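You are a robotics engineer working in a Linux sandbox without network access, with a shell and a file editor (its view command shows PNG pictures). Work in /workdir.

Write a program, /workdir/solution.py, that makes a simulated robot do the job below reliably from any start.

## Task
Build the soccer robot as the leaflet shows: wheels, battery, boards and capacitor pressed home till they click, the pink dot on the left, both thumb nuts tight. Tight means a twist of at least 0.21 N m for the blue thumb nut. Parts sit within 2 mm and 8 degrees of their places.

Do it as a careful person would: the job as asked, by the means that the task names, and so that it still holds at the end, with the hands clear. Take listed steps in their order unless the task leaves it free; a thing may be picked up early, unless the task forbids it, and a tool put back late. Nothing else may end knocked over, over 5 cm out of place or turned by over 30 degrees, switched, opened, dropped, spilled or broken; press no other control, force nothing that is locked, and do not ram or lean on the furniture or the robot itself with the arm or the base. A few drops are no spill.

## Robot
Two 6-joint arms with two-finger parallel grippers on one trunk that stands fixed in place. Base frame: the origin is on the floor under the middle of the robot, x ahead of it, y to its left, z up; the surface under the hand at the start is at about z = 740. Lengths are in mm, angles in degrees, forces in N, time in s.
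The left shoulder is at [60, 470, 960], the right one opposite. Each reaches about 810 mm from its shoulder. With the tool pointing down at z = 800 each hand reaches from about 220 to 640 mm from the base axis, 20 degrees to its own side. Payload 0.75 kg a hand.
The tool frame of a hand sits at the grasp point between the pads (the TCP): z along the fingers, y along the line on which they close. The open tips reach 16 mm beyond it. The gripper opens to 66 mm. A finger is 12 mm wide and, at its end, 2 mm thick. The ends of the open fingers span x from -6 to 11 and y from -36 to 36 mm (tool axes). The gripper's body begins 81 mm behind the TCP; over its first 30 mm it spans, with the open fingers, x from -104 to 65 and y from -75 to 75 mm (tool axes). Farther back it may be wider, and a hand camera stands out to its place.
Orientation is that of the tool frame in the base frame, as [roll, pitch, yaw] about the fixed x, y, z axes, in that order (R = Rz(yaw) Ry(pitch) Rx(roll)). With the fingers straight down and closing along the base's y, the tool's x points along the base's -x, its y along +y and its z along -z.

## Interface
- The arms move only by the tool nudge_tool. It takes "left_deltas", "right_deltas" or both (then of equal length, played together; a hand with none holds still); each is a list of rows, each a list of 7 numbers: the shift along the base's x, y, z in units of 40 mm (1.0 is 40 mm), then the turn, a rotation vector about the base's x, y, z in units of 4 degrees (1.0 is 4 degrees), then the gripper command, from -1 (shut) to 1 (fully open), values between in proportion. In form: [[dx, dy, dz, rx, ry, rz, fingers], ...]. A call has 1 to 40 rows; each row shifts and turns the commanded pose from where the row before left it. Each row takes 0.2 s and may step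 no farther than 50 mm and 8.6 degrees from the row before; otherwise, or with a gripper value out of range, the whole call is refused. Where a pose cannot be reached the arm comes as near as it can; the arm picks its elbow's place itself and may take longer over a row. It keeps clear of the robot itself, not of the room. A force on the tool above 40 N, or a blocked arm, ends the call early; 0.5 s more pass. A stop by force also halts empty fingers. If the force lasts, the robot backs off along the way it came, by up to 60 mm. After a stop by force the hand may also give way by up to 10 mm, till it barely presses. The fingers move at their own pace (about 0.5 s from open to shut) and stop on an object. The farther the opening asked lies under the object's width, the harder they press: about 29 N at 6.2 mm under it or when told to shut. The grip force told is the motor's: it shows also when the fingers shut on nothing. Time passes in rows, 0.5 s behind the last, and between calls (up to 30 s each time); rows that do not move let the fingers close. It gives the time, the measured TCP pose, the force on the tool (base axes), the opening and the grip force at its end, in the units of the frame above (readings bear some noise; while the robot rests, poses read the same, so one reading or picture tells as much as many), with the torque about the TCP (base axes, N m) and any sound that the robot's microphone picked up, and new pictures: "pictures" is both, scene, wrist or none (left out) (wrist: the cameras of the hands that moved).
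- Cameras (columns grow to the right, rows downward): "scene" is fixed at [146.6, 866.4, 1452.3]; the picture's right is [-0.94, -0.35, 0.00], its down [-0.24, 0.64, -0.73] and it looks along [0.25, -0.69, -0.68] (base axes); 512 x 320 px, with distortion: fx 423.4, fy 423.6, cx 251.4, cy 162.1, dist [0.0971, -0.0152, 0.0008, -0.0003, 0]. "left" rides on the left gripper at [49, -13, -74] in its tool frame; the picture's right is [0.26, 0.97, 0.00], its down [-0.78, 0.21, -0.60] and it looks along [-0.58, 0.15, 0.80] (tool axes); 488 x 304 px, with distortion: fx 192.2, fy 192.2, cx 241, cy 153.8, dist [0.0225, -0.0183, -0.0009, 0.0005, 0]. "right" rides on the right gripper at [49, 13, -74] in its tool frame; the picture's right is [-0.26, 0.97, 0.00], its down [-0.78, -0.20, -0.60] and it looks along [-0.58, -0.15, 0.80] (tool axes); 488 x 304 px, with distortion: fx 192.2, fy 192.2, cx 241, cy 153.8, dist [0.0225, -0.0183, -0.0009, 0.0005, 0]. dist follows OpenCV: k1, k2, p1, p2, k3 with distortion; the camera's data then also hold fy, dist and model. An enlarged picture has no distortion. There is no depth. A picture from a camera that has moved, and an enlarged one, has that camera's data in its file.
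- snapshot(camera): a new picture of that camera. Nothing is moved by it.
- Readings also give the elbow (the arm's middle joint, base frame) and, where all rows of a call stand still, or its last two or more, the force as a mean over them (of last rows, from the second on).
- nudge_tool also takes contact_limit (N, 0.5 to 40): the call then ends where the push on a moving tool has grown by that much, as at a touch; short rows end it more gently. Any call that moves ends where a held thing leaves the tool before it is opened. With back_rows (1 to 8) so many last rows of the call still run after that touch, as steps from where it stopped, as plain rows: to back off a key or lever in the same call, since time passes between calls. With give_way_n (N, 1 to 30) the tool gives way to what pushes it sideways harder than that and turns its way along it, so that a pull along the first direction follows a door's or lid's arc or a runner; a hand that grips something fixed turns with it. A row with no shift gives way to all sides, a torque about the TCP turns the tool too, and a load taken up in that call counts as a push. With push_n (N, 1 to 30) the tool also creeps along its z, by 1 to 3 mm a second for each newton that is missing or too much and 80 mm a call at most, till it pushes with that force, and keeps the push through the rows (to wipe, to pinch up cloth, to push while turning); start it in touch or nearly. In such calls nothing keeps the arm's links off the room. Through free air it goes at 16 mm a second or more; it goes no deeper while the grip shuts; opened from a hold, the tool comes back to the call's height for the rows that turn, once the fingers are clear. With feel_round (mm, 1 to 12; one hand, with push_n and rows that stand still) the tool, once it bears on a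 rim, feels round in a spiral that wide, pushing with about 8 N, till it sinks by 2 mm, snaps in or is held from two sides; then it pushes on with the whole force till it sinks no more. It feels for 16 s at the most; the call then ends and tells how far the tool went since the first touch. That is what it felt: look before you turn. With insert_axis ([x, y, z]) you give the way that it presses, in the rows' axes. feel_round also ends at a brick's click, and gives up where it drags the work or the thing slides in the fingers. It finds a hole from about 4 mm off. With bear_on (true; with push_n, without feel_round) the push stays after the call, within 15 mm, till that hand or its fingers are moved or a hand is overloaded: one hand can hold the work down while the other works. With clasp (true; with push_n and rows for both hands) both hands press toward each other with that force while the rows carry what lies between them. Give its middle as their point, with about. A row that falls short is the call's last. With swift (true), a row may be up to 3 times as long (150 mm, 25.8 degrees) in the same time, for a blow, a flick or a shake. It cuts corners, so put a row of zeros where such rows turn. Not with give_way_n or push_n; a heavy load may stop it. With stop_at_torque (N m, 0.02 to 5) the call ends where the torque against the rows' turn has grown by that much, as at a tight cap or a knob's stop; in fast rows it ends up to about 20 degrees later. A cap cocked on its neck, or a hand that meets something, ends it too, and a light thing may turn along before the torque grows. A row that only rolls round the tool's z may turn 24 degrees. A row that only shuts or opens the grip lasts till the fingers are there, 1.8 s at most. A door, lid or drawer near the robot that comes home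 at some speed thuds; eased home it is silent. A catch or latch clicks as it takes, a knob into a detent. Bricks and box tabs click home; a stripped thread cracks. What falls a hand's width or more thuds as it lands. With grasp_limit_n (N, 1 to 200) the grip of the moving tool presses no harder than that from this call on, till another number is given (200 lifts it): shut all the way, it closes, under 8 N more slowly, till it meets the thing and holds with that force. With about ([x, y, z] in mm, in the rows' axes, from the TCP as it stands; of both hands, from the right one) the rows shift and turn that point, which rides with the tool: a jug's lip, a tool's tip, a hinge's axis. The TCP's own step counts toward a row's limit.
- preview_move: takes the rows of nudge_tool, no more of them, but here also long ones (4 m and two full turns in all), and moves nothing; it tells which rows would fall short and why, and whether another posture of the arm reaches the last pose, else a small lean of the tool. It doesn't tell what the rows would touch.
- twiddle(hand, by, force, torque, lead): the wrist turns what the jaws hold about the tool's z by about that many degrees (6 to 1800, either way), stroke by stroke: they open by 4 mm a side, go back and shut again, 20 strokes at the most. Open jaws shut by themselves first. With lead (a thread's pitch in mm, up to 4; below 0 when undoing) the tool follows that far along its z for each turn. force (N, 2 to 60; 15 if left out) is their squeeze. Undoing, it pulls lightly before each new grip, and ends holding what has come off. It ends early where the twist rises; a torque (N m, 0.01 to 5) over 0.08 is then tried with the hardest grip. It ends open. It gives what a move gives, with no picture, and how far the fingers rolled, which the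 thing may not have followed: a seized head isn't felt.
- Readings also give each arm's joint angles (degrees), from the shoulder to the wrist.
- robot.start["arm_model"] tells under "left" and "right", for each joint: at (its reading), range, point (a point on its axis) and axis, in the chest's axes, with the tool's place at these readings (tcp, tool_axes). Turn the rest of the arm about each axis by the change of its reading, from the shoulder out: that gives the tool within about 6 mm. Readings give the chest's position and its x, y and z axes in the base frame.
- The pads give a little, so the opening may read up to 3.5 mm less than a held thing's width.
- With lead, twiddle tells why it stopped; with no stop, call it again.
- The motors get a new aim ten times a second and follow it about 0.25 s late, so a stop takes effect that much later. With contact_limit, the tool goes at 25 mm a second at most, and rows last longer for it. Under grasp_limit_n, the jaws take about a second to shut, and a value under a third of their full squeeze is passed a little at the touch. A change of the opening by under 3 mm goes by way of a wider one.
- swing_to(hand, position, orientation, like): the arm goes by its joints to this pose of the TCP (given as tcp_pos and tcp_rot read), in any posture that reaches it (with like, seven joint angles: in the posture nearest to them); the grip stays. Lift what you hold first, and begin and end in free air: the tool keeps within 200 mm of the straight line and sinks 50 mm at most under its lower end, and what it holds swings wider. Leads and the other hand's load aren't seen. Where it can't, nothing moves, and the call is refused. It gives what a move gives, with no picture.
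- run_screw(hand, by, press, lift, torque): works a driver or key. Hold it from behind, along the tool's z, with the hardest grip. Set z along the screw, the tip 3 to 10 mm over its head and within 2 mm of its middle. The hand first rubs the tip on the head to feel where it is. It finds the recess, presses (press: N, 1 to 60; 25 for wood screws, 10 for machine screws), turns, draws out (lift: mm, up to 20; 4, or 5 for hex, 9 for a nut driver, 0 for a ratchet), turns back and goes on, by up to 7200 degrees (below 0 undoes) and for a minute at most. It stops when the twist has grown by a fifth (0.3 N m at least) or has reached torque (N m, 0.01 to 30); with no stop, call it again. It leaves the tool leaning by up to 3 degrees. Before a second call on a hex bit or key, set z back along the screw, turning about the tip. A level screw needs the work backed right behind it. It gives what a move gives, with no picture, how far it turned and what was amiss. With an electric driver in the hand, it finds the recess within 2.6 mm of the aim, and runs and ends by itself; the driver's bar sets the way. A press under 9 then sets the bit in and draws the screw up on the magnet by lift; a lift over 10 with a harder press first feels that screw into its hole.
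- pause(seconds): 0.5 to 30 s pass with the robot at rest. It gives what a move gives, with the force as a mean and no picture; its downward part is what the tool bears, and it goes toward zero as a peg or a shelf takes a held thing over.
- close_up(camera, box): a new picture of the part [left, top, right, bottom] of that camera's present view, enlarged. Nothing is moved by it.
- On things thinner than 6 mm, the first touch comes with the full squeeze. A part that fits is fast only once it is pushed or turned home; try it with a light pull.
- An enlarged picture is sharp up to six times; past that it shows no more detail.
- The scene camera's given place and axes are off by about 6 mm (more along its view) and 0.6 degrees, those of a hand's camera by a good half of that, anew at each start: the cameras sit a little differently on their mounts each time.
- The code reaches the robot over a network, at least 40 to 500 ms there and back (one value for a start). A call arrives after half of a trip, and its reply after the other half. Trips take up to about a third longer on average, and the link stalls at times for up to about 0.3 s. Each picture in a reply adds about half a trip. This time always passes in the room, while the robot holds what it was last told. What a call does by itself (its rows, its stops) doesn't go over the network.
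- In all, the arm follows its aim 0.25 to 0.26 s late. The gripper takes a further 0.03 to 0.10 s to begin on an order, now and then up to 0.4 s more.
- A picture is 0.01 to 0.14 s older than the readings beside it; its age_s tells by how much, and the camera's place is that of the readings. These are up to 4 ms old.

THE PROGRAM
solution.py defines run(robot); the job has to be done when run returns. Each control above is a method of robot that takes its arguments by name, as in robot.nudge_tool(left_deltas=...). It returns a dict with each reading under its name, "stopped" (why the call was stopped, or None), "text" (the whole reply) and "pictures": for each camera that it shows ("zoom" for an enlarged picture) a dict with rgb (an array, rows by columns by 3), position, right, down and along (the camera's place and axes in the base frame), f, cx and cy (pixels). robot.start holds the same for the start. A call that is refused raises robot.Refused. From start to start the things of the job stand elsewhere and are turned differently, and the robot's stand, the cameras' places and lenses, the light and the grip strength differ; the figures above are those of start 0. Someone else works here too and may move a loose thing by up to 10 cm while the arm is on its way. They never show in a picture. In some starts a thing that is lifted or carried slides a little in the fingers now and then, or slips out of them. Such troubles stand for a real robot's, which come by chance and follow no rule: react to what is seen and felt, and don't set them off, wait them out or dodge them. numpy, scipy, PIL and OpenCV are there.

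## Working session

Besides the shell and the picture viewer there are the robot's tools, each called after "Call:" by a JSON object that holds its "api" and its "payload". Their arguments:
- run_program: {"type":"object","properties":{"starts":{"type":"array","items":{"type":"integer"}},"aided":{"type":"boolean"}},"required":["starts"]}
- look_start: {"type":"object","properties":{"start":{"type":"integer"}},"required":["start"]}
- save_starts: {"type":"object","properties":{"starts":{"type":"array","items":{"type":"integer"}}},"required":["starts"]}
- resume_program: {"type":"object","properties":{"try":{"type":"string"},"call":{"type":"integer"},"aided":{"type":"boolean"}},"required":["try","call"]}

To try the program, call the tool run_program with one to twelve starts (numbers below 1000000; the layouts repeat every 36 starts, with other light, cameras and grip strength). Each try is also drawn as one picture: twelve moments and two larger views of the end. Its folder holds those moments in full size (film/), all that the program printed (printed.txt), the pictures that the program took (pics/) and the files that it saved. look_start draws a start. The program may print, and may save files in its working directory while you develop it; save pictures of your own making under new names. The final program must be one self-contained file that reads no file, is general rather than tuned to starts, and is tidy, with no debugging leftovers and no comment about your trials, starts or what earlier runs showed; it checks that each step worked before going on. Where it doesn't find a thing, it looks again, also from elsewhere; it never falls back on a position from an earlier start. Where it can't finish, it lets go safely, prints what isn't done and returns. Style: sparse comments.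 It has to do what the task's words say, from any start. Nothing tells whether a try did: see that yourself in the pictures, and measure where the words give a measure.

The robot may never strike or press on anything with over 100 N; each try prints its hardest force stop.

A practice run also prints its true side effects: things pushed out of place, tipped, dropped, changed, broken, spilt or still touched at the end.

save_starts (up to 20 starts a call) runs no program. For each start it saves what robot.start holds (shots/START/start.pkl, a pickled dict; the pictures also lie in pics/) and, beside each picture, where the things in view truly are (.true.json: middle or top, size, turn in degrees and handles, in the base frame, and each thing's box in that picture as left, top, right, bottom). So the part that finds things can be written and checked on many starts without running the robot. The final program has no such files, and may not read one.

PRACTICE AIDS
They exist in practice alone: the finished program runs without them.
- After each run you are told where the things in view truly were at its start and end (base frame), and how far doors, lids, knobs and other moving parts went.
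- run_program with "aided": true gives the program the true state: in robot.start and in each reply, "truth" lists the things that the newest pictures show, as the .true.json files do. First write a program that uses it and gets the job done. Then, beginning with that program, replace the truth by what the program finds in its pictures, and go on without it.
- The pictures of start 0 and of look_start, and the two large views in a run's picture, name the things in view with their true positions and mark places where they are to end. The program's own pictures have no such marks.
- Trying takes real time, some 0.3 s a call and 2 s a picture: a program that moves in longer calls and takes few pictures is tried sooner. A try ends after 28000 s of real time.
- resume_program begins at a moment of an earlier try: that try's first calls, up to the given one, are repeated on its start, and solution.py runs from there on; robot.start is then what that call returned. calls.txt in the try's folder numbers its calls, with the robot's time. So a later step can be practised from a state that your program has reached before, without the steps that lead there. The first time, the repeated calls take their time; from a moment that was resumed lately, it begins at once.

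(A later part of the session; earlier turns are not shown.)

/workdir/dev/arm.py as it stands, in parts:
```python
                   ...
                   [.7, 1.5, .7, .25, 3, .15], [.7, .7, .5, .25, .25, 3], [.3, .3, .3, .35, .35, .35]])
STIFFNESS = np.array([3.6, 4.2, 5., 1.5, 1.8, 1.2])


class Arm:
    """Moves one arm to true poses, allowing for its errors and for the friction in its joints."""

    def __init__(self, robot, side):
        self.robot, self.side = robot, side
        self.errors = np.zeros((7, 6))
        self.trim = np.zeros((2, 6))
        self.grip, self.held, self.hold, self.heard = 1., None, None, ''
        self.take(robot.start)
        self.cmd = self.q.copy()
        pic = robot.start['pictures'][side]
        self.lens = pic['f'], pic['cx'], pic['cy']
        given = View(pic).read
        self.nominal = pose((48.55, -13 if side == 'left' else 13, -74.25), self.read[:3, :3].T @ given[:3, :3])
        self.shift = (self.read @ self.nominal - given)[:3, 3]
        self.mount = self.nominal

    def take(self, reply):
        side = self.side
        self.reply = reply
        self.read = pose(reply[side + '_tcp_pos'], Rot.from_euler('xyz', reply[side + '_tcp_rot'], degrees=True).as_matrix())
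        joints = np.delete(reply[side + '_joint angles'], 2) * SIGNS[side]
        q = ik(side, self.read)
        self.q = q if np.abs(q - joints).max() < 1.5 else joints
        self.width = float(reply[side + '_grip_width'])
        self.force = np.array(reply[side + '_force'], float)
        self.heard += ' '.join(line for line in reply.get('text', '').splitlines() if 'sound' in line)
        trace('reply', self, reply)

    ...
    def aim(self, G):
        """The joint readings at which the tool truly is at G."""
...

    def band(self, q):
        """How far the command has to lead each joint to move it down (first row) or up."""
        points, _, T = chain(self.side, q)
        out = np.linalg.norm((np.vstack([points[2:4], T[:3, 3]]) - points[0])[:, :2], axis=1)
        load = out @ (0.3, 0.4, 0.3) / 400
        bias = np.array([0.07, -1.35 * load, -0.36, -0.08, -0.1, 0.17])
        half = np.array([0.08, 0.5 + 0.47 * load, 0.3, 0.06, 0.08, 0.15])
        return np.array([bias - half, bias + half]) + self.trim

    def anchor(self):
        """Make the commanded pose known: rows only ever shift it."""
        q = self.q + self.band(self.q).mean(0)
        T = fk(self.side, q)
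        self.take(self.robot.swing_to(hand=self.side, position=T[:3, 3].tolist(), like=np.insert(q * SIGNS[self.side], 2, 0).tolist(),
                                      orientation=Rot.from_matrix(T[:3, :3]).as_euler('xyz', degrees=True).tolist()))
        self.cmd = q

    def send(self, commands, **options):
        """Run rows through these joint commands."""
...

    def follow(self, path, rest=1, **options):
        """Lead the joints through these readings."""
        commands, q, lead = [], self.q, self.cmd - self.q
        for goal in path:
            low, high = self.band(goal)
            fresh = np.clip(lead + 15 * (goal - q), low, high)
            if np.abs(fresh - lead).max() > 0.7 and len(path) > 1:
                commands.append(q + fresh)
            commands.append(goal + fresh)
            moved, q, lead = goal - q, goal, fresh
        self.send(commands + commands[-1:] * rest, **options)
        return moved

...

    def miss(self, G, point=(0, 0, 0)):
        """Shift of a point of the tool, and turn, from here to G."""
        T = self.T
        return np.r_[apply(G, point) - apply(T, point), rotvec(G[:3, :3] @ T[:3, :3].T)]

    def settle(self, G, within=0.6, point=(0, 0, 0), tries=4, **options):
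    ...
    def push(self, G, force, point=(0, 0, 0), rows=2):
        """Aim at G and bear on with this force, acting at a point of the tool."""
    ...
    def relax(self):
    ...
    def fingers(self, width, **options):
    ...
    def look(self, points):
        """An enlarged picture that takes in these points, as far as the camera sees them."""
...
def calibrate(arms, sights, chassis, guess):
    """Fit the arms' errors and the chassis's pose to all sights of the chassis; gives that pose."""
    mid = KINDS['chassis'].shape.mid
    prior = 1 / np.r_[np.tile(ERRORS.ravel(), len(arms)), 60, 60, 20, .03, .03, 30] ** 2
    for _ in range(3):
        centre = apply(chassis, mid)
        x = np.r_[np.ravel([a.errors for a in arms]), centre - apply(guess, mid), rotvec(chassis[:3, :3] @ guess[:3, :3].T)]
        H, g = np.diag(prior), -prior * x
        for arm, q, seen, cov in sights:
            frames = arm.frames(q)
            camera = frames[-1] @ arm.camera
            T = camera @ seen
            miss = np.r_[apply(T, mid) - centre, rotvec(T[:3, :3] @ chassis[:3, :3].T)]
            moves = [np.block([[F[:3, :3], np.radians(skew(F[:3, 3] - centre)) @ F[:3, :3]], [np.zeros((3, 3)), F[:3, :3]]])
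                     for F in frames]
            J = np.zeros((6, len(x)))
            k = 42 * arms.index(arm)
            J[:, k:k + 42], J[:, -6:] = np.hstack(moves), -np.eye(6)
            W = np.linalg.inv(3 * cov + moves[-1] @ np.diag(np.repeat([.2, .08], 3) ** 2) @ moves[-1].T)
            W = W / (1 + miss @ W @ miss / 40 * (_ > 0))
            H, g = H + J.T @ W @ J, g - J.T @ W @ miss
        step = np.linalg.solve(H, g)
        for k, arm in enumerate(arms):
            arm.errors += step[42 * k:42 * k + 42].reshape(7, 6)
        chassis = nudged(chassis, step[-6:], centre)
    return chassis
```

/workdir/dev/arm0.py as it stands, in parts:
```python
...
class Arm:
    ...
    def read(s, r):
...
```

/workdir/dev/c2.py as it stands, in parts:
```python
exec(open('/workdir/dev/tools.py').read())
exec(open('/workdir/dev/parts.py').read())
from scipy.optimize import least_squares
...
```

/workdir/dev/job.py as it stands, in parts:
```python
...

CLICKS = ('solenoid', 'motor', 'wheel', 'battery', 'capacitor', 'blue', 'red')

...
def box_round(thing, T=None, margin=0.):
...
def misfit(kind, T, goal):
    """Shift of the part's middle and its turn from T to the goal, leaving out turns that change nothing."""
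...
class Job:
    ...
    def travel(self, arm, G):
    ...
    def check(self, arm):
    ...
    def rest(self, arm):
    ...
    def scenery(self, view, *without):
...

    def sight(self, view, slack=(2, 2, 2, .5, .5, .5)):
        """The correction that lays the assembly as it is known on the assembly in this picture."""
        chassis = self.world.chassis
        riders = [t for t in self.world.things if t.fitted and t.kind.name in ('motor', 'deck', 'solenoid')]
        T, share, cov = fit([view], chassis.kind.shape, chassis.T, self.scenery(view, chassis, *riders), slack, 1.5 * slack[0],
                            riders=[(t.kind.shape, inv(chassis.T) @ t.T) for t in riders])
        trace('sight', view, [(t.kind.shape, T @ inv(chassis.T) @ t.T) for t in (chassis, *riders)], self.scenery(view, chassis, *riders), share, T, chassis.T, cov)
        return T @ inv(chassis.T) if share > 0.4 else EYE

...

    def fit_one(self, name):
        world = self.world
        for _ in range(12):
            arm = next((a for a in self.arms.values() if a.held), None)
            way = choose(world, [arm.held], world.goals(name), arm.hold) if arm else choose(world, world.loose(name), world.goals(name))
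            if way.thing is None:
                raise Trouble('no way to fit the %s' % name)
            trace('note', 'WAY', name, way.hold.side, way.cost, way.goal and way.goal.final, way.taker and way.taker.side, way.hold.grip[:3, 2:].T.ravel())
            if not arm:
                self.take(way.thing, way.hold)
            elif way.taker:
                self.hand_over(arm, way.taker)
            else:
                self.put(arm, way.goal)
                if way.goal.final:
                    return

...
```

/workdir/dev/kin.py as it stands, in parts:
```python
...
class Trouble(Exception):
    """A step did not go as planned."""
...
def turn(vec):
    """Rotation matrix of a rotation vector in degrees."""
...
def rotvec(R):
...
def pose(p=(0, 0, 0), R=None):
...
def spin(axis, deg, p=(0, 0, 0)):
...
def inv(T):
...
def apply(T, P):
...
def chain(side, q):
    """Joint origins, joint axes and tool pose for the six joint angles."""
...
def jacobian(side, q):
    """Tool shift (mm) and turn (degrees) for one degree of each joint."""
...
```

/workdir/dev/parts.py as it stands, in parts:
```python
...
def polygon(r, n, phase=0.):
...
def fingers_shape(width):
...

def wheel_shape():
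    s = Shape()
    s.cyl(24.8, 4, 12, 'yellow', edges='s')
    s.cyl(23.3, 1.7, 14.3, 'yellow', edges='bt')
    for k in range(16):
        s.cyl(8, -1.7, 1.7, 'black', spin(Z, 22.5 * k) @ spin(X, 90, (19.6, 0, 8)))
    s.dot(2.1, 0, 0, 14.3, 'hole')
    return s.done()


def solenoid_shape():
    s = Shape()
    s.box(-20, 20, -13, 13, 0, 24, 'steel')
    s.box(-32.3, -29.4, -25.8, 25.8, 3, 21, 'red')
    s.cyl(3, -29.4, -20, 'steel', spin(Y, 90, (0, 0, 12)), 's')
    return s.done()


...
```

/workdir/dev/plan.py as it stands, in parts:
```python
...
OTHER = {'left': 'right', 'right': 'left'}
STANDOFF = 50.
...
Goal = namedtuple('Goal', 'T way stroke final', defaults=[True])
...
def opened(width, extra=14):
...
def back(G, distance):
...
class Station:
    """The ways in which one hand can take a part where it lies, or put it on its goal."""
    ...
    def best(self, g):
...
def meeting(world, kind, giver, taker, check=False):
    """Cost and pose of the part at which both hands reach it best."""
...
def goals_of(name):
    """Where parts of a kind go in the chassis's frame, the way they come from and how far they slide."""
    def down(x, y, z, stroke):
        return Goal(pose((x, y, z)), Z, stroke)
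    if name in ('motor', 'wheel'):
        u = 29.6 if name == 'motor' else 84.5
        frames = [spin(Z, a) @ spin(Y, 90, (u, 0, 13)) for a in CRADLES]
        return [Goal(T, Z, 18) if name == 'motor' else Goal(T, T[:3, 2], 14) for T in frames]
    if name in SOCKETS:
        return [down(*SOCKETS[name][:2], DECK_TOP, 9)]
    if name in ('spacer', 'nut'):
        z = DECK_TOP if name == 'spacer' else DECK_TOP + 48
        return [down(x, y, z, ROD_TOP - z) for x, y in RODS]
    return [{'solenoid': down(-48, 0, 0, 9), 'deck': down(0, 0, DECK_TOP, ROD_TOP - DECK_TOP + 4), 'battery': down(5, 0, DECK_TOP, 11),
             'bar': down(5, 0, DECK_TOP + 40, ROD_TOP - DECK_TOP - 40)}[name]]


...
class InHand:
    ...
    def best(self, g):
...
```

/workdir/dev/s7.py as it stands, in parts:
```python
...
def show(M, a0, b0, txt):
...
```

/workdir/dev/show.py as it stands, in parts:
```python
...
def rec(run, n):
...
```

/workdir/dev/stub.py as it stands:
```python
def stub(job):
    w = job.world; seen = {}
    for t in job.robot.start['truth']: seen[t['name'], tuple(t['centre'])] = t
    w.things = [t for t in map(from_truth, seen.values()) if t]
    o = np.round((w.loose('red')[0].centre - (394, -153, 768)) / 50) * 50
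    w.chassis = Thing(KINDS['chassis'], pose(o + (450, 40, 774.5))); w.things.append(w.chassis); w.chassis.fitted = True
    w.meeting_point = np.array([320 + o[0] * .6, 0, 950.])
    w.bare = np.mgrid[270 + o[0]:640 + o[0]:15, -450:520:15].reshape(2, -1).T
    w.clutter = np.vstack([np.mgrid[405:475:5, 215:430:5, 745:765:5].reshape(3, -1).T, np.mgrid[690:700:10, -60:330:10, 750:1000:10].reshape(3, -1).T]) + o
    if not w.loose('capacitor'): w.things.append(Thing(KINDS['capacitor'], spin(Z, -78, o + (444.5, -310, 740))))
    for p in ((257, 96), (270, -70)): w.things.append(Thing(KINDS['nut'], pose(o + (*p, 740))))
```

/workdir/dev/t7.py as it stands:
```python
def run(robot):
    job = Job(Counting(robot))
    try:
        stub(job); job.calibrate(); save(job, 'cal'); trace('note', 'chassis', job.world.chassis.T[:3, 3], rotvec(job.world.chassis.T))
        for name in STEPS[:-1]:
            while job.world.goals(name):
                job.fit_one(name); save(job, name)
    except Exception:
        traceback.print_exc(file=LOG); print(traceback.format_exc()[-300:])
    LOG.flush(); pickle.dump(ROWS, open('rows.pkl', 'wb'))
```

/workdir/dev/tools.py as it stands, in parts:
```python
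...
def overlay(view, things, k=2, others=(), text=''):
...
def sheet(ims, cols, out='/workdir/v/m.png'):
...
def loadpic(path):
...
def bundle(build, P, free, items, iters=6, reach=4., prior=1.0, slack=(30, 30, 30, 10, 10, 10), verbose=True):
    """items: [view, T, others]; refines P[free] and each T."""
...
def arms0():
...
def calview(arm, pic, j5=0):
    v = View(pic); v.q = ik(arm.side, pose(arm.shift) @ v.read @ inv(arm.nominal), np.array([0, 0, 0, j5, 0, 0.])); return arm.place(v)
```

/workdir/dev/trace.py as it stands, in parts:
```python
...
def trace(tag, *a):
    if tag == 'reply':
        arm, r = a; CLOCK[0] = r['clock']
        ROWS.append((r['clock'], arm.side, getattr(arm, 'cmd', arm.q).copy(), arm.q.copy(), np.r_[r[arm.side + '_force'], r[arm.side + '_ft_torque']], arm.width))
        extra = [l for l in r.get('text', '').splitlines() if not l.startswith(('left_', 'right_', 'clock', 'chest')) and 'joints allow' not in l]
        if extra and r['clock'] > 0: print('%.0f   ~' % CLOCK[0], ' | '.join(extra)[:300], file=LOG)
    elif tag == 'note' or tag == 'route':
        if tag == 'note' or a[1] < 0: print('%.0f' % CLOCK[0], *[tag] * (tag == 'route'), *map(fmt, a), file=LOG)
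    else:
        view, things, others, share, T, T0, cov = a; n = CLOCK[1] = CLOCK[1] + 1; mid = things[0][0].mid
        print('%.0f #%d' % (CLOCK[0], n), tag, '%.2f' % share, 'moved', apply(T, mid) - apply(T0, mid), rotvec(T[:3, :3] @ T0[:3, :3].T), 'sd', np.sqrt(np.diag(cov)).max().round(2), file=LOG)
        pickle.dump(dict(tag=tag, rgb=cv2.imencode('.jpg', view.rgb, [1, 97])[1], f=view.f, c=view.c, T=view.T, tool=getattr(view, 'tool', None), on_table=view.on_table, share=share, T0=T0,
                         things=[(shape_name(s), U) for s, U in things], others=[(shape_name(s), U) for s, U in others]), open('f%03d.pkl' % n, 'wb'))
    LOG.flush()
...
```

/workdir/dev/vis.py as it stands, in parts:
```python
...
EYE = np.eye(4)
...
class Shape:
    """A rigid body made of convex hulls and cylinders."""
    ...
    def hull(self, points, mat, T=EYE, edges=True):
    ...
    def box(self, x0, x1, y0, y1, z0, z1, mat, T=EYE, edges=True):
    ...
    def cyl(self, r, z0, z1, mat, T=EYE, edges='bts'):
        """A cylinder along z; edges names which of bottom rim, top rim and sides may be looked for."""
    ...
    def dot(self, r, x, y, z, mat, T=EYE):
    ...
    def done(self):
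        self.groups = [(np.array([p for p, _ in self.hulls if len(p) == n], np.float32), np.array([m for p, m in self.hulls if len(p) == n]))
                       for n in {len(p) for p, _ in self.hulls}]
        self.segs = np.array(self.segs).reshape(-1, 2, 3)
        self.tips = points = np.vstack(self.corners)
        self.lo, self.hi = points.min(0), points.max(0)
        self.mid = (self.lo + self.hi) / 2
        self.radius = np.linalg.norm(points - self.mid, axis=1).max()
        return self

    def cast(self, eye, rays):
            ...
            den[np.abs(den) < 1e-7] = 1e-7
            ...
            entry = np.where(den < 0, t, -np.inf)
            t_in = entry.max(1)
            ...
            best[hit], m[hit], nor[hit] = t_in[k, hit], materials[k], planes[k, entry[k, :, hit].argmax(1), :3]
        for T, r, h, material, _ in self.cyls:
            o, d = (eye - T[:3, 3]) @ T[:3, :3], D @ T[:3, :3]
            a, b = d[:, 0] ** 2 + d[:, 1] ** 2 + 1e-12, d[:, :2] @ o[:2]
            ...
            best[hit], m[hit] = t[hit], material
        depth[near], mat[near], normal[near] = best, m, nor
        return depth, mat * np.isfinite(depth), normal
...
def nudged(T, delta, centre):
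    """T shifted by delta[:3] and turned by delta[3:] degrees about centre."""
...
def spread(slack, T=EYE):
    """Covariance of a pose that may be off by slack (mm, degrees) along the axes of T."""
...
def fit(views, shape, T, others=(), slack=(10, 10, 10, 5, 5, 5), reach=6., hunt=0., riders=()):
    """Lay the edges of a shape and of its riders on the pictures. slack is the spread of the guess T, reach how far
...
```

```bash
cd /workdir && ./py - <<'E'
p='dev/vis.py'; s=open(p).read()
a=s.index("        for T, r, h, material, _ in self.cyls:\n            o, d"); b=s.index("        depth[near], mat[near], normal[near] = best")
s=s[:a]+'''        if self.cyls:
            T, r, h, materials = self.drums
            o = np.einsum('nij,ni->jn', T[:, :3, :3], eye - T[:, :3, 3]).astype(np.float32)[..., None]
            d = (T[:, :3, :3].transpose(2, 0, 1) @ D.T).astype(np.float32)
            a, b = d[0] ** 2 + d[1] ** 2 + 1e-12, d[0] * o[0] + d[1] * o[1]
            disc = a * r * r - (d[0] * o[1] - d[1] * o[0]) ** 2
            root = np.sqrt(np.maximum(disc, 0))
            dz = np.where(np.abs(d[2]) < 1e-9, 1e-9, d[2])
            za, zb = -o[2] / dz, (h - o[2]) / dz
            side, cap = (-b - root) / a, np.minimum(za, zb)
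            t = np.maximum(side, cap)
            t[(disc <= 0) | (t <= 0) | (t >= np.minimum((root - b) / a, np.maximum(za, zb)))] = np.inf
            hit = np.flatnonzero(t.min(0) < best)
            k = t[:, hit].argmin(0)
            best[hit], m[hit] = t[k, hit], materials[k]
            radial = (o[:, k, 0] + d[:, k, hit] * t[k, hit]).T * (1, 1, 0) / r[k]
            local = np.where((side > cap)[k, hit, None], radial, -np.sign(dz[k, hit, None]) * Z)
            nor[hit] = np.einsum('nij,nj->ni', T[k, :3, :3], local)
'''+s[b:]
s=s.replace('''        self.segs = np.array(self.segs).reshape(-1, 2, 3)
''','''        if self.cyls:
            T, r, h, materials = (np.array([c[k] for c in self.cyls]) for k in range(4))
            self.drums = T, r[:, None].astype(np.float32), h[:, None].astype(np.float32), materials
        self.segs = np.array(self.segs).reshape(-1, 2, 3)
''')
open(p,'w').write(s)
E
cat > dev/m_wheel.py <<'E'
exec(open('/workdir/dev/show.py').read().split("if __name__")[0])
A, C = arms0()
def wheel(P):
    s = Shape(); p = type('p', (), P)
    s.hull([(x, y, 8 + k * h) for r, h in ((p.r0, p.h0), (p.r1, p.h1), (p.r2, p.h2)) for x, y in polygon(r, 16) for k in (1, -1)], 'yellow', edges=False)
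    for k in range(16):
        T = spin(Z, 22.5 * k) @ spin(X, 90, (p.rc, 0, 8))
        s.cyl(p.ra, -p.ta, p.ta, 'black', T); s.cyl(p.rb, -p.tb, p.tb, 'black', T)
        s.box(p.s0, p.s0 + 5, -p.sw, p.sw, 8 - p.h2 - .05, 8 + p.h2 + .05, 'black', spin(Z, 22.5 * k))
    for z in (8 - p.h2, 8 + p.h2): s.dot(p.rh, 0, 0, z, 'hole')
    return s.done()
P = dict(r0=25, h0=2.5, r1=23.5, h1=4.3, r2=11, h2=7, rc=19.6, ra=8, ta=.6, rb=7, tb=1.4, s0=11, sw=1.3, rh=2.1)
items = []
for n in (86, 87):
    v, th, oth, d = rec('017_start0', n); items.append([v, th[0][1], []])
for n in (7, 10):
    items.append([calview(A['left'], loadpic(f'runs/007_start0/pics/{n:03d}_zoom.png')), pose((334, 429, 740.3)), []])
for it in items:
    it[1] = max((fit([it[0]], wheel(P), it[1] @ spin(Z, a), slack=(4, 4, 1, .3, .3, 6), reach=2, hunt=5) for a in (0, 6, 11, 17)), key=lambda r: r[1])[0]
    it.append((5, 5, .15, .2, .2, 10))
for k in range(2): bundle(wheel, P, list(P), items, iters=6, reach=4, prior=.5)
print([it[1][:3, 3] for it in items])
sheet([overlay(it[0], [(wheel(P), it[1])], 2)[60:560, 150:800] for it in items], 2)
E
sed -i 's/, np.array(\[0, 0, 0, j5, 0, 0.\]))/)/' dev/tools.py; time ./py dev/m_wheel.py
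```

```text
share 0.749 r0=25.00 h0=2.50 r1=23.50 h1=4.30 r2=11.00 h2=6.01 rc=19.75 ra=8.09 ta=0.75 rb=5.82 tb=1.83 s0=11.09 sw=1.56 rh=1.98
share 0.836 r0=25.00 h0=2.50 r1=23.50 h1=4.30 r2=11.00 h2=5.47 rc=20.21 ra=7.67 ta=0.72 rb=5.24 tb=1.88 s0=11.15 sw=1.58 rh=1.96
[array([314.29, 100.26, 740.47]), array([313.94, 100.3 , 741.13]), array([331.29, 429.37, 740.57]), array([332.45, 426.86, 741.51])]
real	0m12.414s
user	0m11.821s
sys	0m0.452s
```

View /workdir/v/m.png

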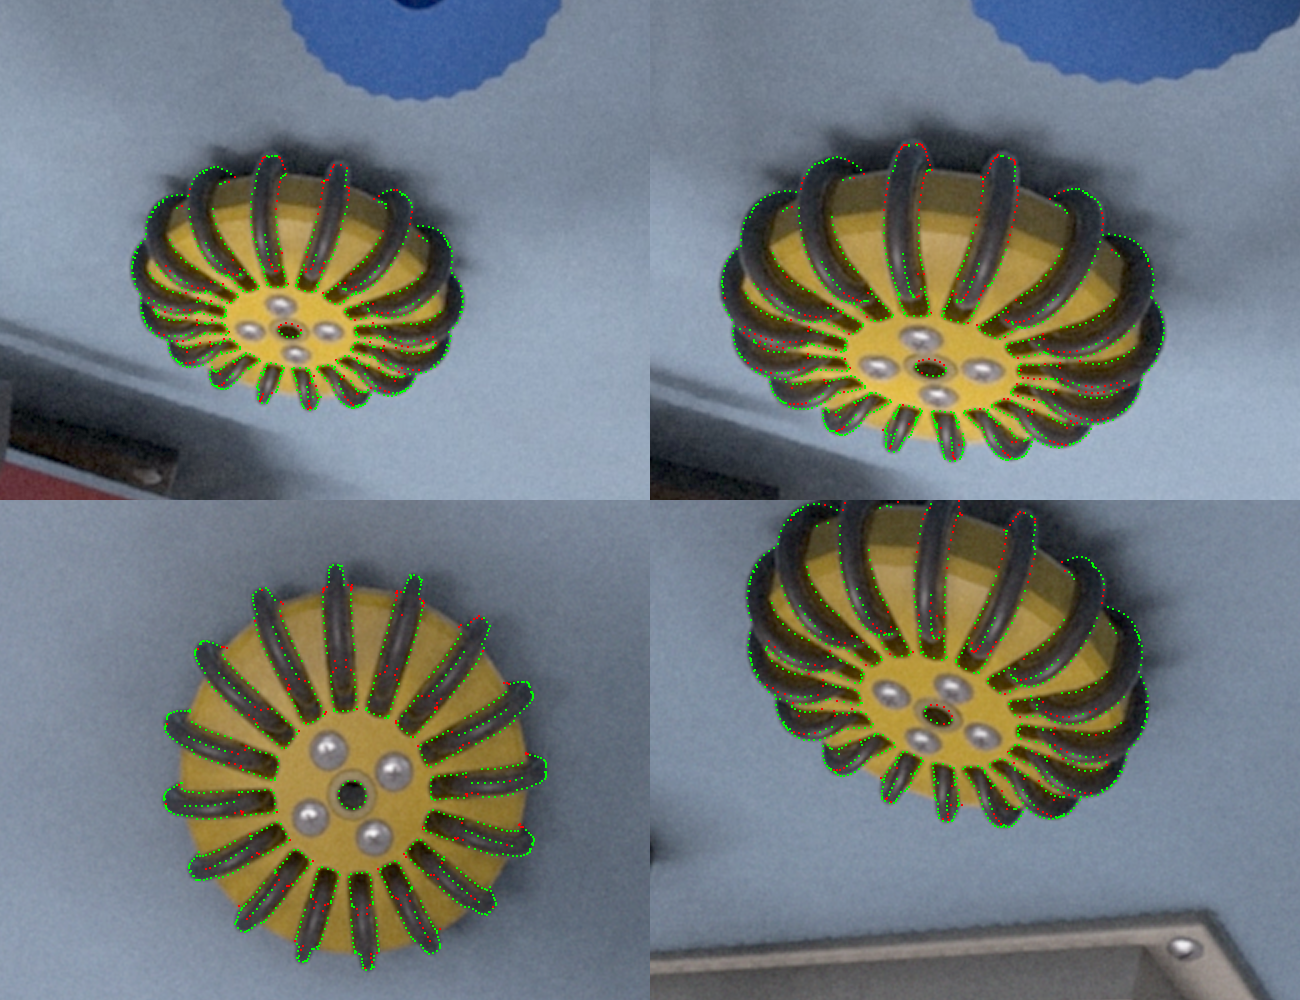

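```bash
cd /workdir && ./py - <<'E'
p='dev/parts.py'; s=open(p).read()
a=s.index("def wheel_shape"); b=s.index("def solenoid_shape")
s=s[:a]+'''def wheel_shape():
    s = Shape()
    s.hull([(x, y, 8 + k * h) for r, h in ((24.8, 3), (11, 5.5)) for x, y in polygon(r, 16) for k in (1, -1)], 'yellow', edges=False)
    for a in np.arange(16) * 22.5:
        T = spin(Z, a) @ spin(X, 90, (20.1, 0, 8))
        s.cyl(7.8, -0.75, 0.75, 'black', T)
        s.cyl(5.4, -1.85, 1.85, 'black', T, 'bt')
        s.box(11.15, 16, -1.6, 1.6, 2.4, 13.6, 'black', spin(Z, a))
    for z in (2, 14):
        s.dot(2, 0, 0, z, 'hole')
    return s.done()


'''+s[b:]
open(p,'w').write(s)

p='dev/vis.py'; s=open(p).read()
s+='''

def locate(view, shape, T, others, slack, hunt, riders=(), spins=(0,), good=0.72):
    """Like fit, but where the edges do not lie well it looks farther round, and at other turns about the shape's z."""
    cov = slack if np.ndim(slack) == 2 else spread(slack)
    reach = float(np.clip(1.3 * np.sqrt(np.diag(cov)[:3].max()), 2, 6))
    best = T, 0., cov
    for far, a in [(0, 0), *((hunt, a) for a in spins)]:
        found = fit([view], shape, T @ spin(Z, a), others, cov * (1 + 3 * (far > 0)), reach, far, riders)
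        if found[1] > best[1] + 0.03:
            best = found
        if best[1] > good:
            break
    return best
'''
open(p,'w').write(s)

p='dev/arm.py'; s=open(p).read()
s=s.replace('''STIFFNESS = np.array([3.6, 4.2, 5., 1.5, 1.8, 1.2])
''','''STIFFNESS = np.array([3.6, 4.2, 5., 1.5, 1.8, 1.2])
# What the command has to lead the joints by, as first guess and spread: each joint's sag, each joint's friction,
# the growth of both with the shoulder's load, and the offset (mm) of the commanded point.
LEADS = np.array([[0, -1.6, -.5, 0, -.08, 0, .12, 1.25, .3, .08, .12, .1, -1.5, .7, 0, 0, 0],
                  [.08, .3, .15, .1, .1, .1, .05, .25, .1, .05, .06, .05, .4, .3, .8, .8, .8]])
''')
s=s.replace("        self.trim = np.zeros((2, 6))\n","        self.leads, self.doubt = LEADS[0].copy(), np.diag(LEADS[1] ** 2)\n")
a=s.index("    def band(self, q):"); b=s.index("    def anchor")
s=s[:a]+'''    def terms(self, q, way):
        points, _, T = chain(self.side, q)
        out = np.linalg.norm((np.vstack([points[2:4], T[:3, 3]]) - points[0])[:, :2], axis=1)
        load = np.eye(6)[1] * (out @ (0.3, 0.4, 0.3) / 400 - 1.2)
        return np.c_[np.eye(6), np.eye(6) * way, load, load * way, np.linalg.pinv(jacobian(self.side, q), 1e-3)[:, :3]]

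    def band(self, q):
        """How far the command has to lead each joint to move it down (first row) or up."""
        return np.sort([self.terms(q, way) @ self.leads for way in (-1, 1)], axis=0)

    def learn(self, start, moved):
        """Refine the leads by the joints that were driven to the end of the last move."""
        sure = (np.sign(moved) * (self.q - start) > (.15, .25, .6, .4, .5, .4)) & (np.abs(moved) > 0.07)
        self.doubt += np.diag((LEADS[1] / 25) ** 2)
        for row, lead, noise in zip(self.terms(self.q, np.sign(moved))[sure], (self.cmd - self.q)[sure], np.array([.07, .2, .25, .2, .22, .2])[sure]):
            miss = lead - row @ self.leads
            gain = self.doubt @ row / (row @ self.doubt @ row + noise ** 2 * (1 + row[-3:] @ row[-3:]) + miss ** 2 / 3)
            self.leads += gain * miss
            self.doubt -= np.outer(gain, row @ self.doubt)

'''+s[b:]
s=s.replace('''        q = self.q + self.band(self.q).mean(0)
        T = fk''','''        self.leads[-3:] = self.doubt[-3:] = self.doubt[:, -3:] = 0
        self.doubt[-3:, -3:] = np.diag(LEADS[1, -3:] ** 2)
        q = self.q + self.band(self.q).mean(0)
        T = fk''')
a=s.index("    def follow("); b=s.index("    def miss(")
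s=s[:a]+'''    def follow(self, path, free=True, **options):
        """Lead the joints through these readings. In free air, learn from where they end."""
        commands, start, q, lead = [], self.q, self.q, self.cmd - self.q
        for goal in path:
            low, high = self.band(goal)
            fresh = np.clip(lead + 15 * (goal - q), low, high)
            if np.abs(fresh - lead).max() > 0.7 and len(path) > 1:
                commands.append(q + fresh)
            commands.append(goal + fresh)
            moved, q, lead = goal - q, goal, fresh
        self.send(commands + commands[-1:], **options)
        if free and not self.reply['stopped'] and 'out of reach' not in self.reply['text']:
            self.learn(start if len(path) < 4 else np.array(path[-4]), moved)
        return self.reply

    def line(self, G, pace=15., **options):
        """Move the tool straight to G, by about pace mm a row."""
        T = self.T
        shift, twist = G[:3, 3] - T[:3, 3], rotvec(G[:3, :3] @ T[:3, :3].T)
        n = max(1, int(np.ceil(max(np.linalg.norm(shift), 4 * np.linalg.norm(twist)) / pace)))
        path = [self.aim(pose(T[:3, 3] + s * shift, turn(s * twist) @ T[:3, :3])) for s in np.arange(1, n + 1) / n]
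        if np.isnan(path).any():
            raise Trouble('a straight move leaves the reach of the arm')
        return self.follow(path, **options)

'''+s[b:]
s=s.replace("60, 60, 20, .03, .03, 30]","60, 60, .7, .03, .03, 30]")
s=s.replace("if 'sound' in line)","if 'sound' in line or 'click' in line)")
open(p,'w').write(s)

p='dev/trace.py'; s=open(p).read()
s=s.replace("and 'joints allow' not in l]","and 'joints allow' not in l and 'stops so far' not in l]")
open(p,'w').write(s)

p='dev/job.py'; s=open(p).read()
a=s.index("    def sight("); b=s.index("    def fit_one")
s=s[:a]+'''    def find(self, view, thing, slack, hunt, T=None, fix=EYE):
        """Pose and share of edges found of a part that is looked for at T, with the rest of the scene moved by fix."""
        T = thing.T if T is None else T
        others = [(shape, U if U is view.tool else fix @ U) for shape, U in self.scenery(view, thing)]
        found, share, cov = locate(view, thing.kind.shape, T, others, slack, hunt, spins=(0, 7.5, -7.5) if thing.kind.name == 'wheel' else (0,))
        trace('find', view, [(thing.kind.shape, found)], others, share, found, T, cov)
        return found, share

    def sight(self, view, fix=EYE, *without):
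        """The correction that lays the assembly as it is known on the assembly in this picture; None if none does."""
        chassis = self.world.chassis
        riders = [t for t in self.world.things if t.fitted and t.kind.name in ('motor', 'deck', 'solenoid') and t not in without]
        others = [(shape, U if U is view.tool else fix @ U) for shape, U in self.scenery(view, chassis, *riders)]
        T, share, cov = locate(view, chassis.kind.shape, fix @ chassis.T, others, (2, 2, 2, .6, .6, .8), 9,
                               [(t.kind.shape, inv(chassis.T) @ t.T) for t in riders])
        trace('sight', view, [(t.kind.shape, T @ inv(chassis.T) @ t.T) for t in (chassis, *riders)], others, share, T, chassis.T, cov)
        return T @ inv(chassis.T) if share > 0.5 else None

    def feel(self, arm, view, fix=EYE, loose=1.):
        """Measure how the part sits in the hand."""
        slack = spread(np.multiply((1.5, .4, 1.5, 1, 2.5, 1), loose), view.tool)
        found, share = self.find(view, arm.held, slack, 8, view.tool @ inv(arm.hold.grip), fix)
        if share > 0.45:
            arm.hold = arm.hold._replace(grip=inv(found) @ view.tool)
        return share

    # ---- taking

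    def take(self, thing, hold):
        arm, kind = self.arms[hold.side], thing.kind
        self.rest(self.arms[OTHER[hold.side]])
        G = hold.part @ hold.grip
        arm.grip = 1.
        self.travel(arm, back(G, STANDOFF))
        for distance, slack in ((22, (4, 4, 1.5, .5, .5, 5)), (0, (1.5, 1.5, 1, .4, .4, 2))):
            T, share = self.find(arm.look(box_round(thing, margin=3 * slack[0])), thing, slack, 3 * slack[0])
            if share < 0.45:
                raise Trouble('the %s is not where it was' % kind.name)
            G, thing.T = nudged(G, misfit(kind, thing.T, T), thing.centre), T
            arm.grip = opened(hold.width) / 33 - 1
            arm.line(back(G, distance), pace=10)
            self.check(arm)
        arm.settle(G, 1.8, tries=2)
        arm.fingers(0)
        trace('note', 'gripped', kind.name, arm.width, hold.width, arm.miss(G))
        if abs(arm.width - hold.width + 1.5) > 4.5:
            raise Trouble('the %s is not in the grip' % kind.name)
        arm.held = self.world.carried = thing
        arm.hold = hold._replace(grip=inv(thing.T) @ G @ pose(apply(inv(G), arm.T[:3, 3]) * (1, 0, 1)))
        arm.line(pose(Z * 45) @ arm.T, pace=10, free=False)
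        self.check(arm)
        self.feel(arm, arm.look(box_round(thing, arm.T @ inv(arm.hold.grip), 6)))

    def hand_over(self, giver, taker_hold):
        thing, taker = giver.held, self.arms[taker_hold.side]
        cost, T = meeting(self.world, thing.kind, giver.hold, taker_hold, True)
        if T is None:
            raise Trouble('the hands cannot meet')
        self.travel(giver, T @ giver.hold.grip)
        taker.grip = 1.
        self.travel(taker, back(T @ taker_hold.grip, STANDOFF))
        T = giver.T @ inv(giver.hold.grip)
        for distance, slack in ((22, (3, 3, 3, 1.2, 1.2, 1.2)), (0, (1.2, 1.2, 1.2, 1, 1, 1))):
            view = taker.look(box_round(thing, T, 20))
            view.on_table = False
            hand = fingers_shape(round(giver.width, 1))
            others = [(s, U) for s, U in self.scenery(view, thing) if s is not hand or U is view.tool]
            found, share, cov = locate(view, thing.kind.shape, T, others, slack, 12, [(hand, giver.hold.grip)], good=0.6)
            trace('meet', view, [(thing.kind.shape, found), (hand, found @ giver.hold.grip)], others, share, found, T, cov)
            if share > 0.4:
                T = found
            taker.grip = opened(taker_hold.width) / 33 - 1
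            taker.line(back(T @ taker_hold.grip, distance), pace=10)
            self.check(taker)
        taker.settle(T @ taker_hold.grip, 1.5, tries=2)
        taker.fingers(0)
        trace('note', 'taken', taker.width, taker_hold.width, taker.miss(T @ taker_hold.grip))
        if abs(taker.width - taker_hold.width + 1.5) > 4.5:
            raise Trouble('the %s did not change hands' % thing.kind.name)
        giver.fingers(opened(giver.hold.width, 9))
        taker.held, taker.hold, giver.held = thing, taker_hold, None
        giver.line(back(giver.T, STANDOFF), pace=10)
        self.rest(giver)
        view = taker.look(box_round(thing, taker.T @ inv(taker_hold.grip), 6))
        view.on_table = False
        self.feel(taker, view, loose=1.5)

    # ---- putting

    def aim_at(self, arm, seat, way, fix):
        """Look at the part and its seat. Gives the tool's pose at the seat, the part's leading point and the new fix."""
        thing, mid = arm.held, arm.held.kind.shape.mid
        view = arm.look(np.vstack([box_round(thing, arm.T @ inv(arm.hold.grip), 5), box_round(thing, seat, 35)]))
        fix = self.sight(view, fix)
        if fix is None:
            raise Trouble('the chassis is not where it was')
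        self.feel(arm, view, fix)
        T = arm.T @ inv(arm.hold.grip)
        G = nudged(arm.T, misfit(thing.kind, T, fix @ seat), apply(T, mid))
        return G, apply(inv(arm.T), apply(T, mid) - way * thing.kind.lead), fix

    def approach(self, arm, seat, goal, fix):
        """Bring the part just before its seat, in one direction, so that the joints' friction does not turn round."""
        way, aside = goal.way, np.zeros(3)
        for attempt in range(4):
            for height in (12, 7, 4, 1.5)[attempt > 0:]:
                if height > 2:
                    G, lead, fix = self.aim_at(arm, seat, way, fix)
                arm.line(pose(way * (goal.stroke + height) + aside) @ G, pace=6)
                self.check(arm)
                off = arm.miss(G, lead)[:3]
                left, off = -off @ way, off - way * (off @ way)
                aside = np.clip(aside + 0.35 * off * (height < 10), -1.5, 1.5)
                trace('note', 'near', left - goal.stroke, off, arm.miss(G, lead)[3:], arm.force)
                if left < goal.stroke + 2.5:
                    break
            if np.linalg.norm(off) < 0.9 + 0.2 * attempt:
                break
            arm.line(pose(way * (goal.stroke + 13)) @ G, pace=8)
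        return G, lead, aside, fix

    def slide(self, arm, G, lead, aside, goal, until):
        """Lead the part toward its seat till it meets resistance. Gives the way that is left."""
        way, calm, stalls = goal.way, arm.force @ goal.way, 0
        left = -arm.miss(G, lead)[:3] @ way
        while left > until and stalls < 3:
            step = 3 if left > goal.stroke - 7 or left < 9 or stalls else min(8, left - 6)
            arm.line(pose(way * max(left - step, until - 1) + aside) @ G, pace=4, free=False)
            was, left = left, -arm.miss(G, lead)[:3] @ way
            trace('note', 'down', left, arm.miss(pose(way * left) @ G, lead), arm.force, arm.heard)
            self.check(arm)
            pressed = way[2] > 0.9 and arm.force @ way > calm + 2.5
            stalls = stalls + 1 + pressed if was - left < 0.3 * step or pressed else 0
        return left

    def release(self, arm):
        arm.relax()
        arm.fingers(opened(arm.hold.width, 5))
        arm.held = self.world.carried = None
        arm.line(back(arm.T, 30), pace=8, free=False)
        arm.grip = 1.
        arm.line(pose(Z * 15) @ back(arm.T, 20))

    def put(self, arm, goal):
        thing, way = arm.held, goal.way
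        name = thing.kind.name
        place = min((Station(self.world, arm.side, thing, goal, arm.hold, askew).best(0) for askew in (False, True)), key=lambda h: h.cost)
        if not np.isfinite(place.cost):
            raise Trouble('the %s cannot be put on its place with this grip' % name)
        self.travel(arm, pose(way * (goal.stroke + 32)) @ place.part @ arm.hold.grip)
        arm.line(pose(way * (goal.stroke + 20)) @ place.part @ arm.hold.grip, pace=8)
        arm.heard, fix = '', EYE
        if not goal.final:
            G = place.part @ arm.hold.grip
            arm.line(pose(way * goal.stroke) @ G, pace=8)
            self.slide(arm, G, np.zeros(3), np.zeros(3), goal, -3)
            thing.T = place.part
            return self.release(arm)
        for attempt in range(4):
            G, lead, aside, fix = self.approach(arm, place.part, goal, fix)
            left = self.slide(arm, G, lead, aside, goal, 0 if name in CLICKS else 2)
            if left < 5:
                break
            arm.line(pose(way * (goal.stroke + 18)) @ G, pace=6, free=False)
        else:
            raise Trouble('the %s does not go in' % name)
        for force in (5, 9, 13, 17, 21, 25) if name in CLICKS else ():
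            if 'click' in arm.heard:
                break
            arm.push(G, -way * force, lead)
            trace('note', 'push', force, arm.miss(G, lead), arm.force, arm.heard, arm.reply['stopped'])
            if arm.reply['stopped']:
                break
        thing.T, thing.fitted = goal.T @ inv(place.part) @ place.part, True
        self.release(arm)
        view = arm.look(box_round(thing, margin=35))
        fix = self.sight(view, fix, thing)
        if fix is not None:
            T, share = self.find(view, thing, (2, 2, 2, 3, 3, 3), 6, fix @ (place.part if thing.kind.round else thing.T), fix)
            trace('note', 'after', misfit(thing.kind, inv(fix) @ T, thing.T), 'along', misfit(thing.kind, inv(fix) @ T, thing.T)[:3] @ way)

'''+s[b:]
s=s.replace("CLICKS = ('solenoid', 'motor', 'wheel',","CLICKS = ('wheel',")
open(p,'w').write(s)
p='dev/plan.py'; s=open(p).read()
s=s.replace("Goal(T, T[:3, 2], 14)","Goal(T, T[:3, 2], 10)")
open(p,'w').write(s)
p='dev/stub.py'; s=open(p).read()
s=s.replace("((257, 96), (270, -70))","((255, 99), (270, -70))")
open(p,'w').write(s)
E
./mk truth.py stub.py t7.py
```

```text
(no output)
```

Call:
{"api": "run_program", "payload": {"starts": [0], "aided": true}}

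```text
start 0: the program ran to its end; ended at 252 s after 131 calls; force stops 0; side effects: bot motor is still touched; picture: runs/021_start0/film.png
truly, at the start (base frame, mm): gear motor middle [363.0, 320.0, 774.0], turned -22.0 degrees; gear motor middle [266.0, 408.0, 774.0], turned 68.0 degrees; gear motor middle [402.0, 493.0, 774.0], turned 175.0 degrees; gear motor middle [614.0, 193.0, 774.0], turned 171.0 degrees; kicker solenoid middle [538.0, 191.0, 752.0], turned -128.0 degrees; green circuit deck middle [533.0, -185.0, 766.0], turned -90.0 degrees; black marker bar middle [312.0, -214.0, 756.0], turned -91.0 degrees; white spacer middle [324.0, 0.0, 760.0], turned 126.0 degrees; white spacer middle [312.0, -97.0, 760.0], turned -149.0 degrees; yellow robot wheel middle [316.0, 101.0, 748.0], turned 0.0 degrees; yellow robot wheel middle [303.0, 208.0, 748.0], turned -36.0 degrees; yellow robot wheel middle [334.0, 429.0, 748.0], turned -77.0 degrees; yellow robot wheel middle [602.0, 338.0, 748.0], turned 90.0 degrees; orange battery middle [592.0, -374.0, 753.0], turned -86.0 degrees; red driver board middle [394.0, -153.0, 768.0], turned -90.0 degrees; blue control board middle [394.0, -229.0, 768.0], turned -90.0 degrees
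truly, at the end (base frame, mm): gear motor middle [363.0, 320.0, 774.0], turned -22.0 degrees; gear motor middle [266.0, 408.0, 774.0], turned 68.0 degrees; gear motor middle [402.0, 493.0, 774.0], turned 175.0 degrees; gear motor middle [415.0, 91.0, 824.0], turned 36.0 degrees; kicker solenoid middle [396.0, 40.0, 786.0], turned -90.0 degrees; green circuit deck middle [533.0, -185.0, 766.0], turned -90.0 degrees; black marker bar middle [312.0, -214.0, 756.0], turned -91.0 degrees; white spacer middle [324.0, 0.0, 760.0], turned 126.0 degrees; white spacer middle [312.0, -97.0, 760.0], turned -149.0 degrees; yellow robot wheel middle [316.0, 101.0, 748.0], turned 0.0 degrees; yellow robot wheel middle [303.0, 208.0, 748.0], turned -36.0 degrees; yellow robot wheel middle [334.0, 429.0, 748.0], turned -77.0 degrees; yellow robot wheel middle [602.0, 338.0, 748.0], turned 90.0 degrees; orange battery middle [592.0, -374.0, 753.0], turned -86.0 degrees; red driver board middle [394.0, -153.0, 768.0], turned -90.0 degrees; blue control board middle [394.0, -229.0, 768.0], turned -90.0 degrees
run
    job.fit_one(name); save(job, name)
    ~~~~~~~~~~~^^^^^^
  File "solution.py", line 1618, in fit_one
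    self.put(arm, way.goal)
    ~~~~~~~~^^^^^^^^^^^^^^^
  File "solution.py", line 1589, in put
    raise Trouble('the %s does not go in' % name)
<run_path>.Trouble: the motor does not go in
```

```bash
cd /workdir && sed -n '14,$p' runs/021_start0/log.txt | grep -v "sight\|find" | cut -c1-150 | tr -s ' ' | head -75
```

```text
97 chassis [446. 38.2 774.8] [-0. 0. 0.4]
97 WAY solenoid left 0.0 True None [ 0. 0. -1. 3. 0. 21.6]
116 gripped solenoid 24.4 26.0 [-0.2 1.3 -0.2 0.1 0.1 0.2]
119 WAY solenoid left 0.6 True None [-0. 0. -1. 4.2 -0.2 21.8]
127 near 11.2 [-0.1 0.5 -0. ] [ 0.1 -0.2 -0.2] [-0.4 0.2 1.2]
129 near 5.0 [-0. 0.4 -0. ] [ 0.2 -0.1 -0. ] [ 2.1 -1.6 1.7]
131 near 4.1 [-0.2 0.1 -0. ] [-0.1 0.1 -0. ] [ 1.5 -1.4 1.5]
133 near 1.4 [ 0.3 0.7 -0. ] [ 0.1 0. -0. ] [-0.2 -0.7 2.6]
134 down 6.9 [-0.1 0.2 -0. 0.1 0.1 -0. ] [ 1.2 -0.3 1.3] 
135 down 3.5 [-0.3 -0.1 0. 0.2 0.1 -0.1] [ 1.6 -1.4 0.8] 
137 down -0.1 [ 0. -0.5 0. -0.1 0. 0. ] [-5.8 9.4 1. ] 
143 after [-1.2 0.1 -0.9 -1.3 0.6 -0.2] along -0.9
143 SAVED solenoid call 62
143 WAY motor left 6.2 True None [-0.9 0. -0.5 5.9 0. 32.4]
160 gripped motor 24.1 25 [-0.1 0.2 -0.4 0.1 0.1 -0.1]
162 WAY motor left 3.7 True None [ 0.8 0.4 -0.5 -5.4 -2.8 32.5]
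179 near 12.2 [-0.5 0.6 -0. ] [-0.3 -0.2 -0.1] [ 0.3 -0.2 3.3]
181 near 8.7 [-0.9 0.8 -0. ] [-0.1 -0.1 0.2] [ 0.5 -1.6 1.7]
183 near 5.5 [-0.8 0.1 0. ] [ 0. 0.1 -0.4] [ 0.5 -0.9 2.6]
184 near 3.0 [-0.6 -0.3 0. ] [ 0. 0.1 -0.5] [ 1. -1. 2.7]
186 down 18.3 [-0.5 -0.6 0. -0.2 -0. -0.5] [0.4 0. 2.8] 
187 down 15.7 [-0.1 0.2 -0. 0. 0.1 -0.1] [-1.1 1.8 3.5] 
188 down 12.3 [ 1.4 -0. -0. -0. -0.3 0.2] [-1.2 1.1 3. ] 
190 down 10.8 [ 0.8 0.3 -0. 0. -0.2 -0. ] [-3.4 3.2 5.3] 
191 down 10.6 [ 0.8 0.4 -0. 0.1 -0.1 0.1] [-4. 5.6 7.8] 
196 near 12.0 [ 0.4 0.6 -0. ] [ 0.2 -0.1 -0.1] [0. 0.3 2.4]
198 near 7.1 [-0.2 0.6 -0. ] [-0.3 0. 0.1] [-0.2 -0.9 2.7]
200 near 4.3 [ 0.3 0.3 -0. ] [-0.1 -0.1 -0. ] [0.6 0. 2.9]
202 near 1.3 [ 0.3 0.2 -0. ] [-0.1 -0.1 0.1] [-0.2 0. 2.9]
203 down 15.8 [ 0.5 -0.1 -0. -0.2 -0.1 -0. ] [-1.4 1.1 2.9] 
204 down 13.2 [-0.2 0.5 -0. -0.1 -0.1 0.1] [ 1. -0.5 2.3] 
206 down 12.3 [-0.4 0.5 -0. -0. 0.1 0.1] [-1.6 3. 5.9] 
207 down 12.1 [-0.5 0.4 -0. -0. 0.1 0. ] [-4.1 3.6 7.3] 
211 near 11.3 [-0.5 0.8 -0. ] [-0.1 0.1 0.1] [0.1 1.3 1.7]
213 near 7.3 [-0.1 0.8 -0. ] [ 0.1 -0. -0.1] [1.7 0. 2.6]
216 near 5.0 [-0.9 1.1 -0. ] [0.2 0.2 0.2] [ 1.1 -1.7 1.9]
217 near 1.8 [-0.2 0.3 -0. ] [ 0.1 -0. -0. ] [ 1.5 -0.1 2.9]
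218 down 17.1 [ 0.2 0.3 -0. 0.1 0. 0.1] [-0.4 0.2 4.1] 
220 down 15.0 [-0.1 0.4 -0. 0.2 0.1 0.1] [ 0.9 -0.1 2.6] 
221 down 12.4 [-0.2 0.1 -0. 0.2 0. 0.1] [-0.1 -0.5 2.2] 
222 down 11.9 [-0.6 0.4 -0. 0.4 0.2 -0. ] [-2.3 2.2 8.1] 
224 down 10.4 [ 0.3 -0.5 0. -0.1 -0.1 -0.1] [-1.8 3.3 4.7] 
225 down 9.9 [ 0.1 -0.8 0. -0.2 0.1 0.1] [-5.9 6.6 10. ] 
226 down 9.5 [ 0.2 -1.1 0. -0.2 0.1 0.2] [-4.9 7. 8.2] 
231 near 11.8 [-0.5 0.2 0. ] [-0.1 0.2 0. ] [-6. 5.8 0.7]
233 near 7.5 [-0.2 0. 0. ] [ 0.1 -0. -0.2] [-6.1 7. 0.9]
236 near 3.5 [ 0.8 0.9 -0. ] [-0.1 -0.1 0.3] [-4.8 5.9 1.2]
237 near 2.7 [-0.7 1.4 -0. ] [0.1 0.4 0.1] [ 1.7 -0.6 2.4]
241 near 8.2 [-1.1 -0.1 0. ] [-0. 0.4 0.3] [-0.2 0.2 1.6]
243 near 4.7 [ 0.1 -0.5 0. ] [0.2 0. 0.2] [-0.4 0.9 3. ]
244 near 2.0 [ 0. -0.2 0. ] [-0. 0.1 0.1] [1.6 0.4 2.8]
246 down 16.2 [ 0.8 -0.4 0. -0.2 -0.1 0.2] [-1.1 2. 2.7] 
247 down 13.2 [ 0.6 -0.2 -0. -0.1 -0. 0.3] [-1.5 0.3 2.5] 
248 down 11.8 [-0.1 -0.2 0. -0. 0.1 0.3] [-1.8 3.3 6.5] 
250 down 11.5 [-0.2 -0.2 0. -0. 0.1 0.3] [-2.2 3.9 7.5] 
Traceback (most recent call last):
 File "solution.py", line 1744, in run
 job.fit_one(name); save(job, name)
 ~~~~~~~~~~~^^^^^^
 File "solution.py", line 1618, in fit_one
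 self.put(arm, way.goal)
 ~~~~~~~~^^^^^^^^^^^^^^^
 File "solution.py", line 1589, in put
 raise Trouble('the %s does not go in' % name)
<run_path>.Trouble: the motor does not go in
```

```bash
cd /workdir && grep "#" runs/021_start0/log.txt | sed -n '22,34p' | cut -c1-120| tr -s ' '; ./py dev/show.py 021_start0 x2 36 37
```

```text
143 #22 sight 0.88 moved [-0.1 0.4 0.6] [ 0.1 -0.3 -0. ] sd 0.13
143 #23 find 0.72 moved [ 1.2 -0.1 0.9] [ 1.3 -0.6 0.2] sd 2.22
153 #24 find 0.88 moved [-1.9 -4.8 1.8] [-0.5 -0. -0.1] sd 9.94
156 #25 find 0.78 moved [ 0. 0.9 -0.1] [-0.1 -0. 0. ] sd 2.0
162 #26 find 0.74 moved [ 0.5 -0.3 0.2] [ 0.2 -0.1 0. ] sd 1.0
176 #27 sight 0.91 moved [1.1 0.7 0.1] [0. 0.1 0.1] sd 0.2
176 #28 find 0.88 moved [-0. 0.1 0.1] [ 0.4 0.3 -0.2] sd 1.1
179 #29 sight 0.91 moved [ 1.3 0.9 -0.1] [-0. 0.3 0. ] sd 0.17
179 #30 find 0.86 moved [ 0.1 -0. 0.2] [ 0.3 0.2 -0.1] sd 1.12
181 #31 sight 0.90 moved [1.4 0.9 0.1] [0.1 0.3 0. ] sd 0.16
181 #32 find 0.84 moved [-0. 0. 0.1] [0.3 0.2 0.1] sd 1.1
194 #33 sight 0.90 moved [1.5 0.4 0.2] [ 0.1 0.3 -0.3] sd 0.19
194 #34 find 0.86 moved [-0. 0. -0.1] [-0. -0. -0.1] sd 1.09
```

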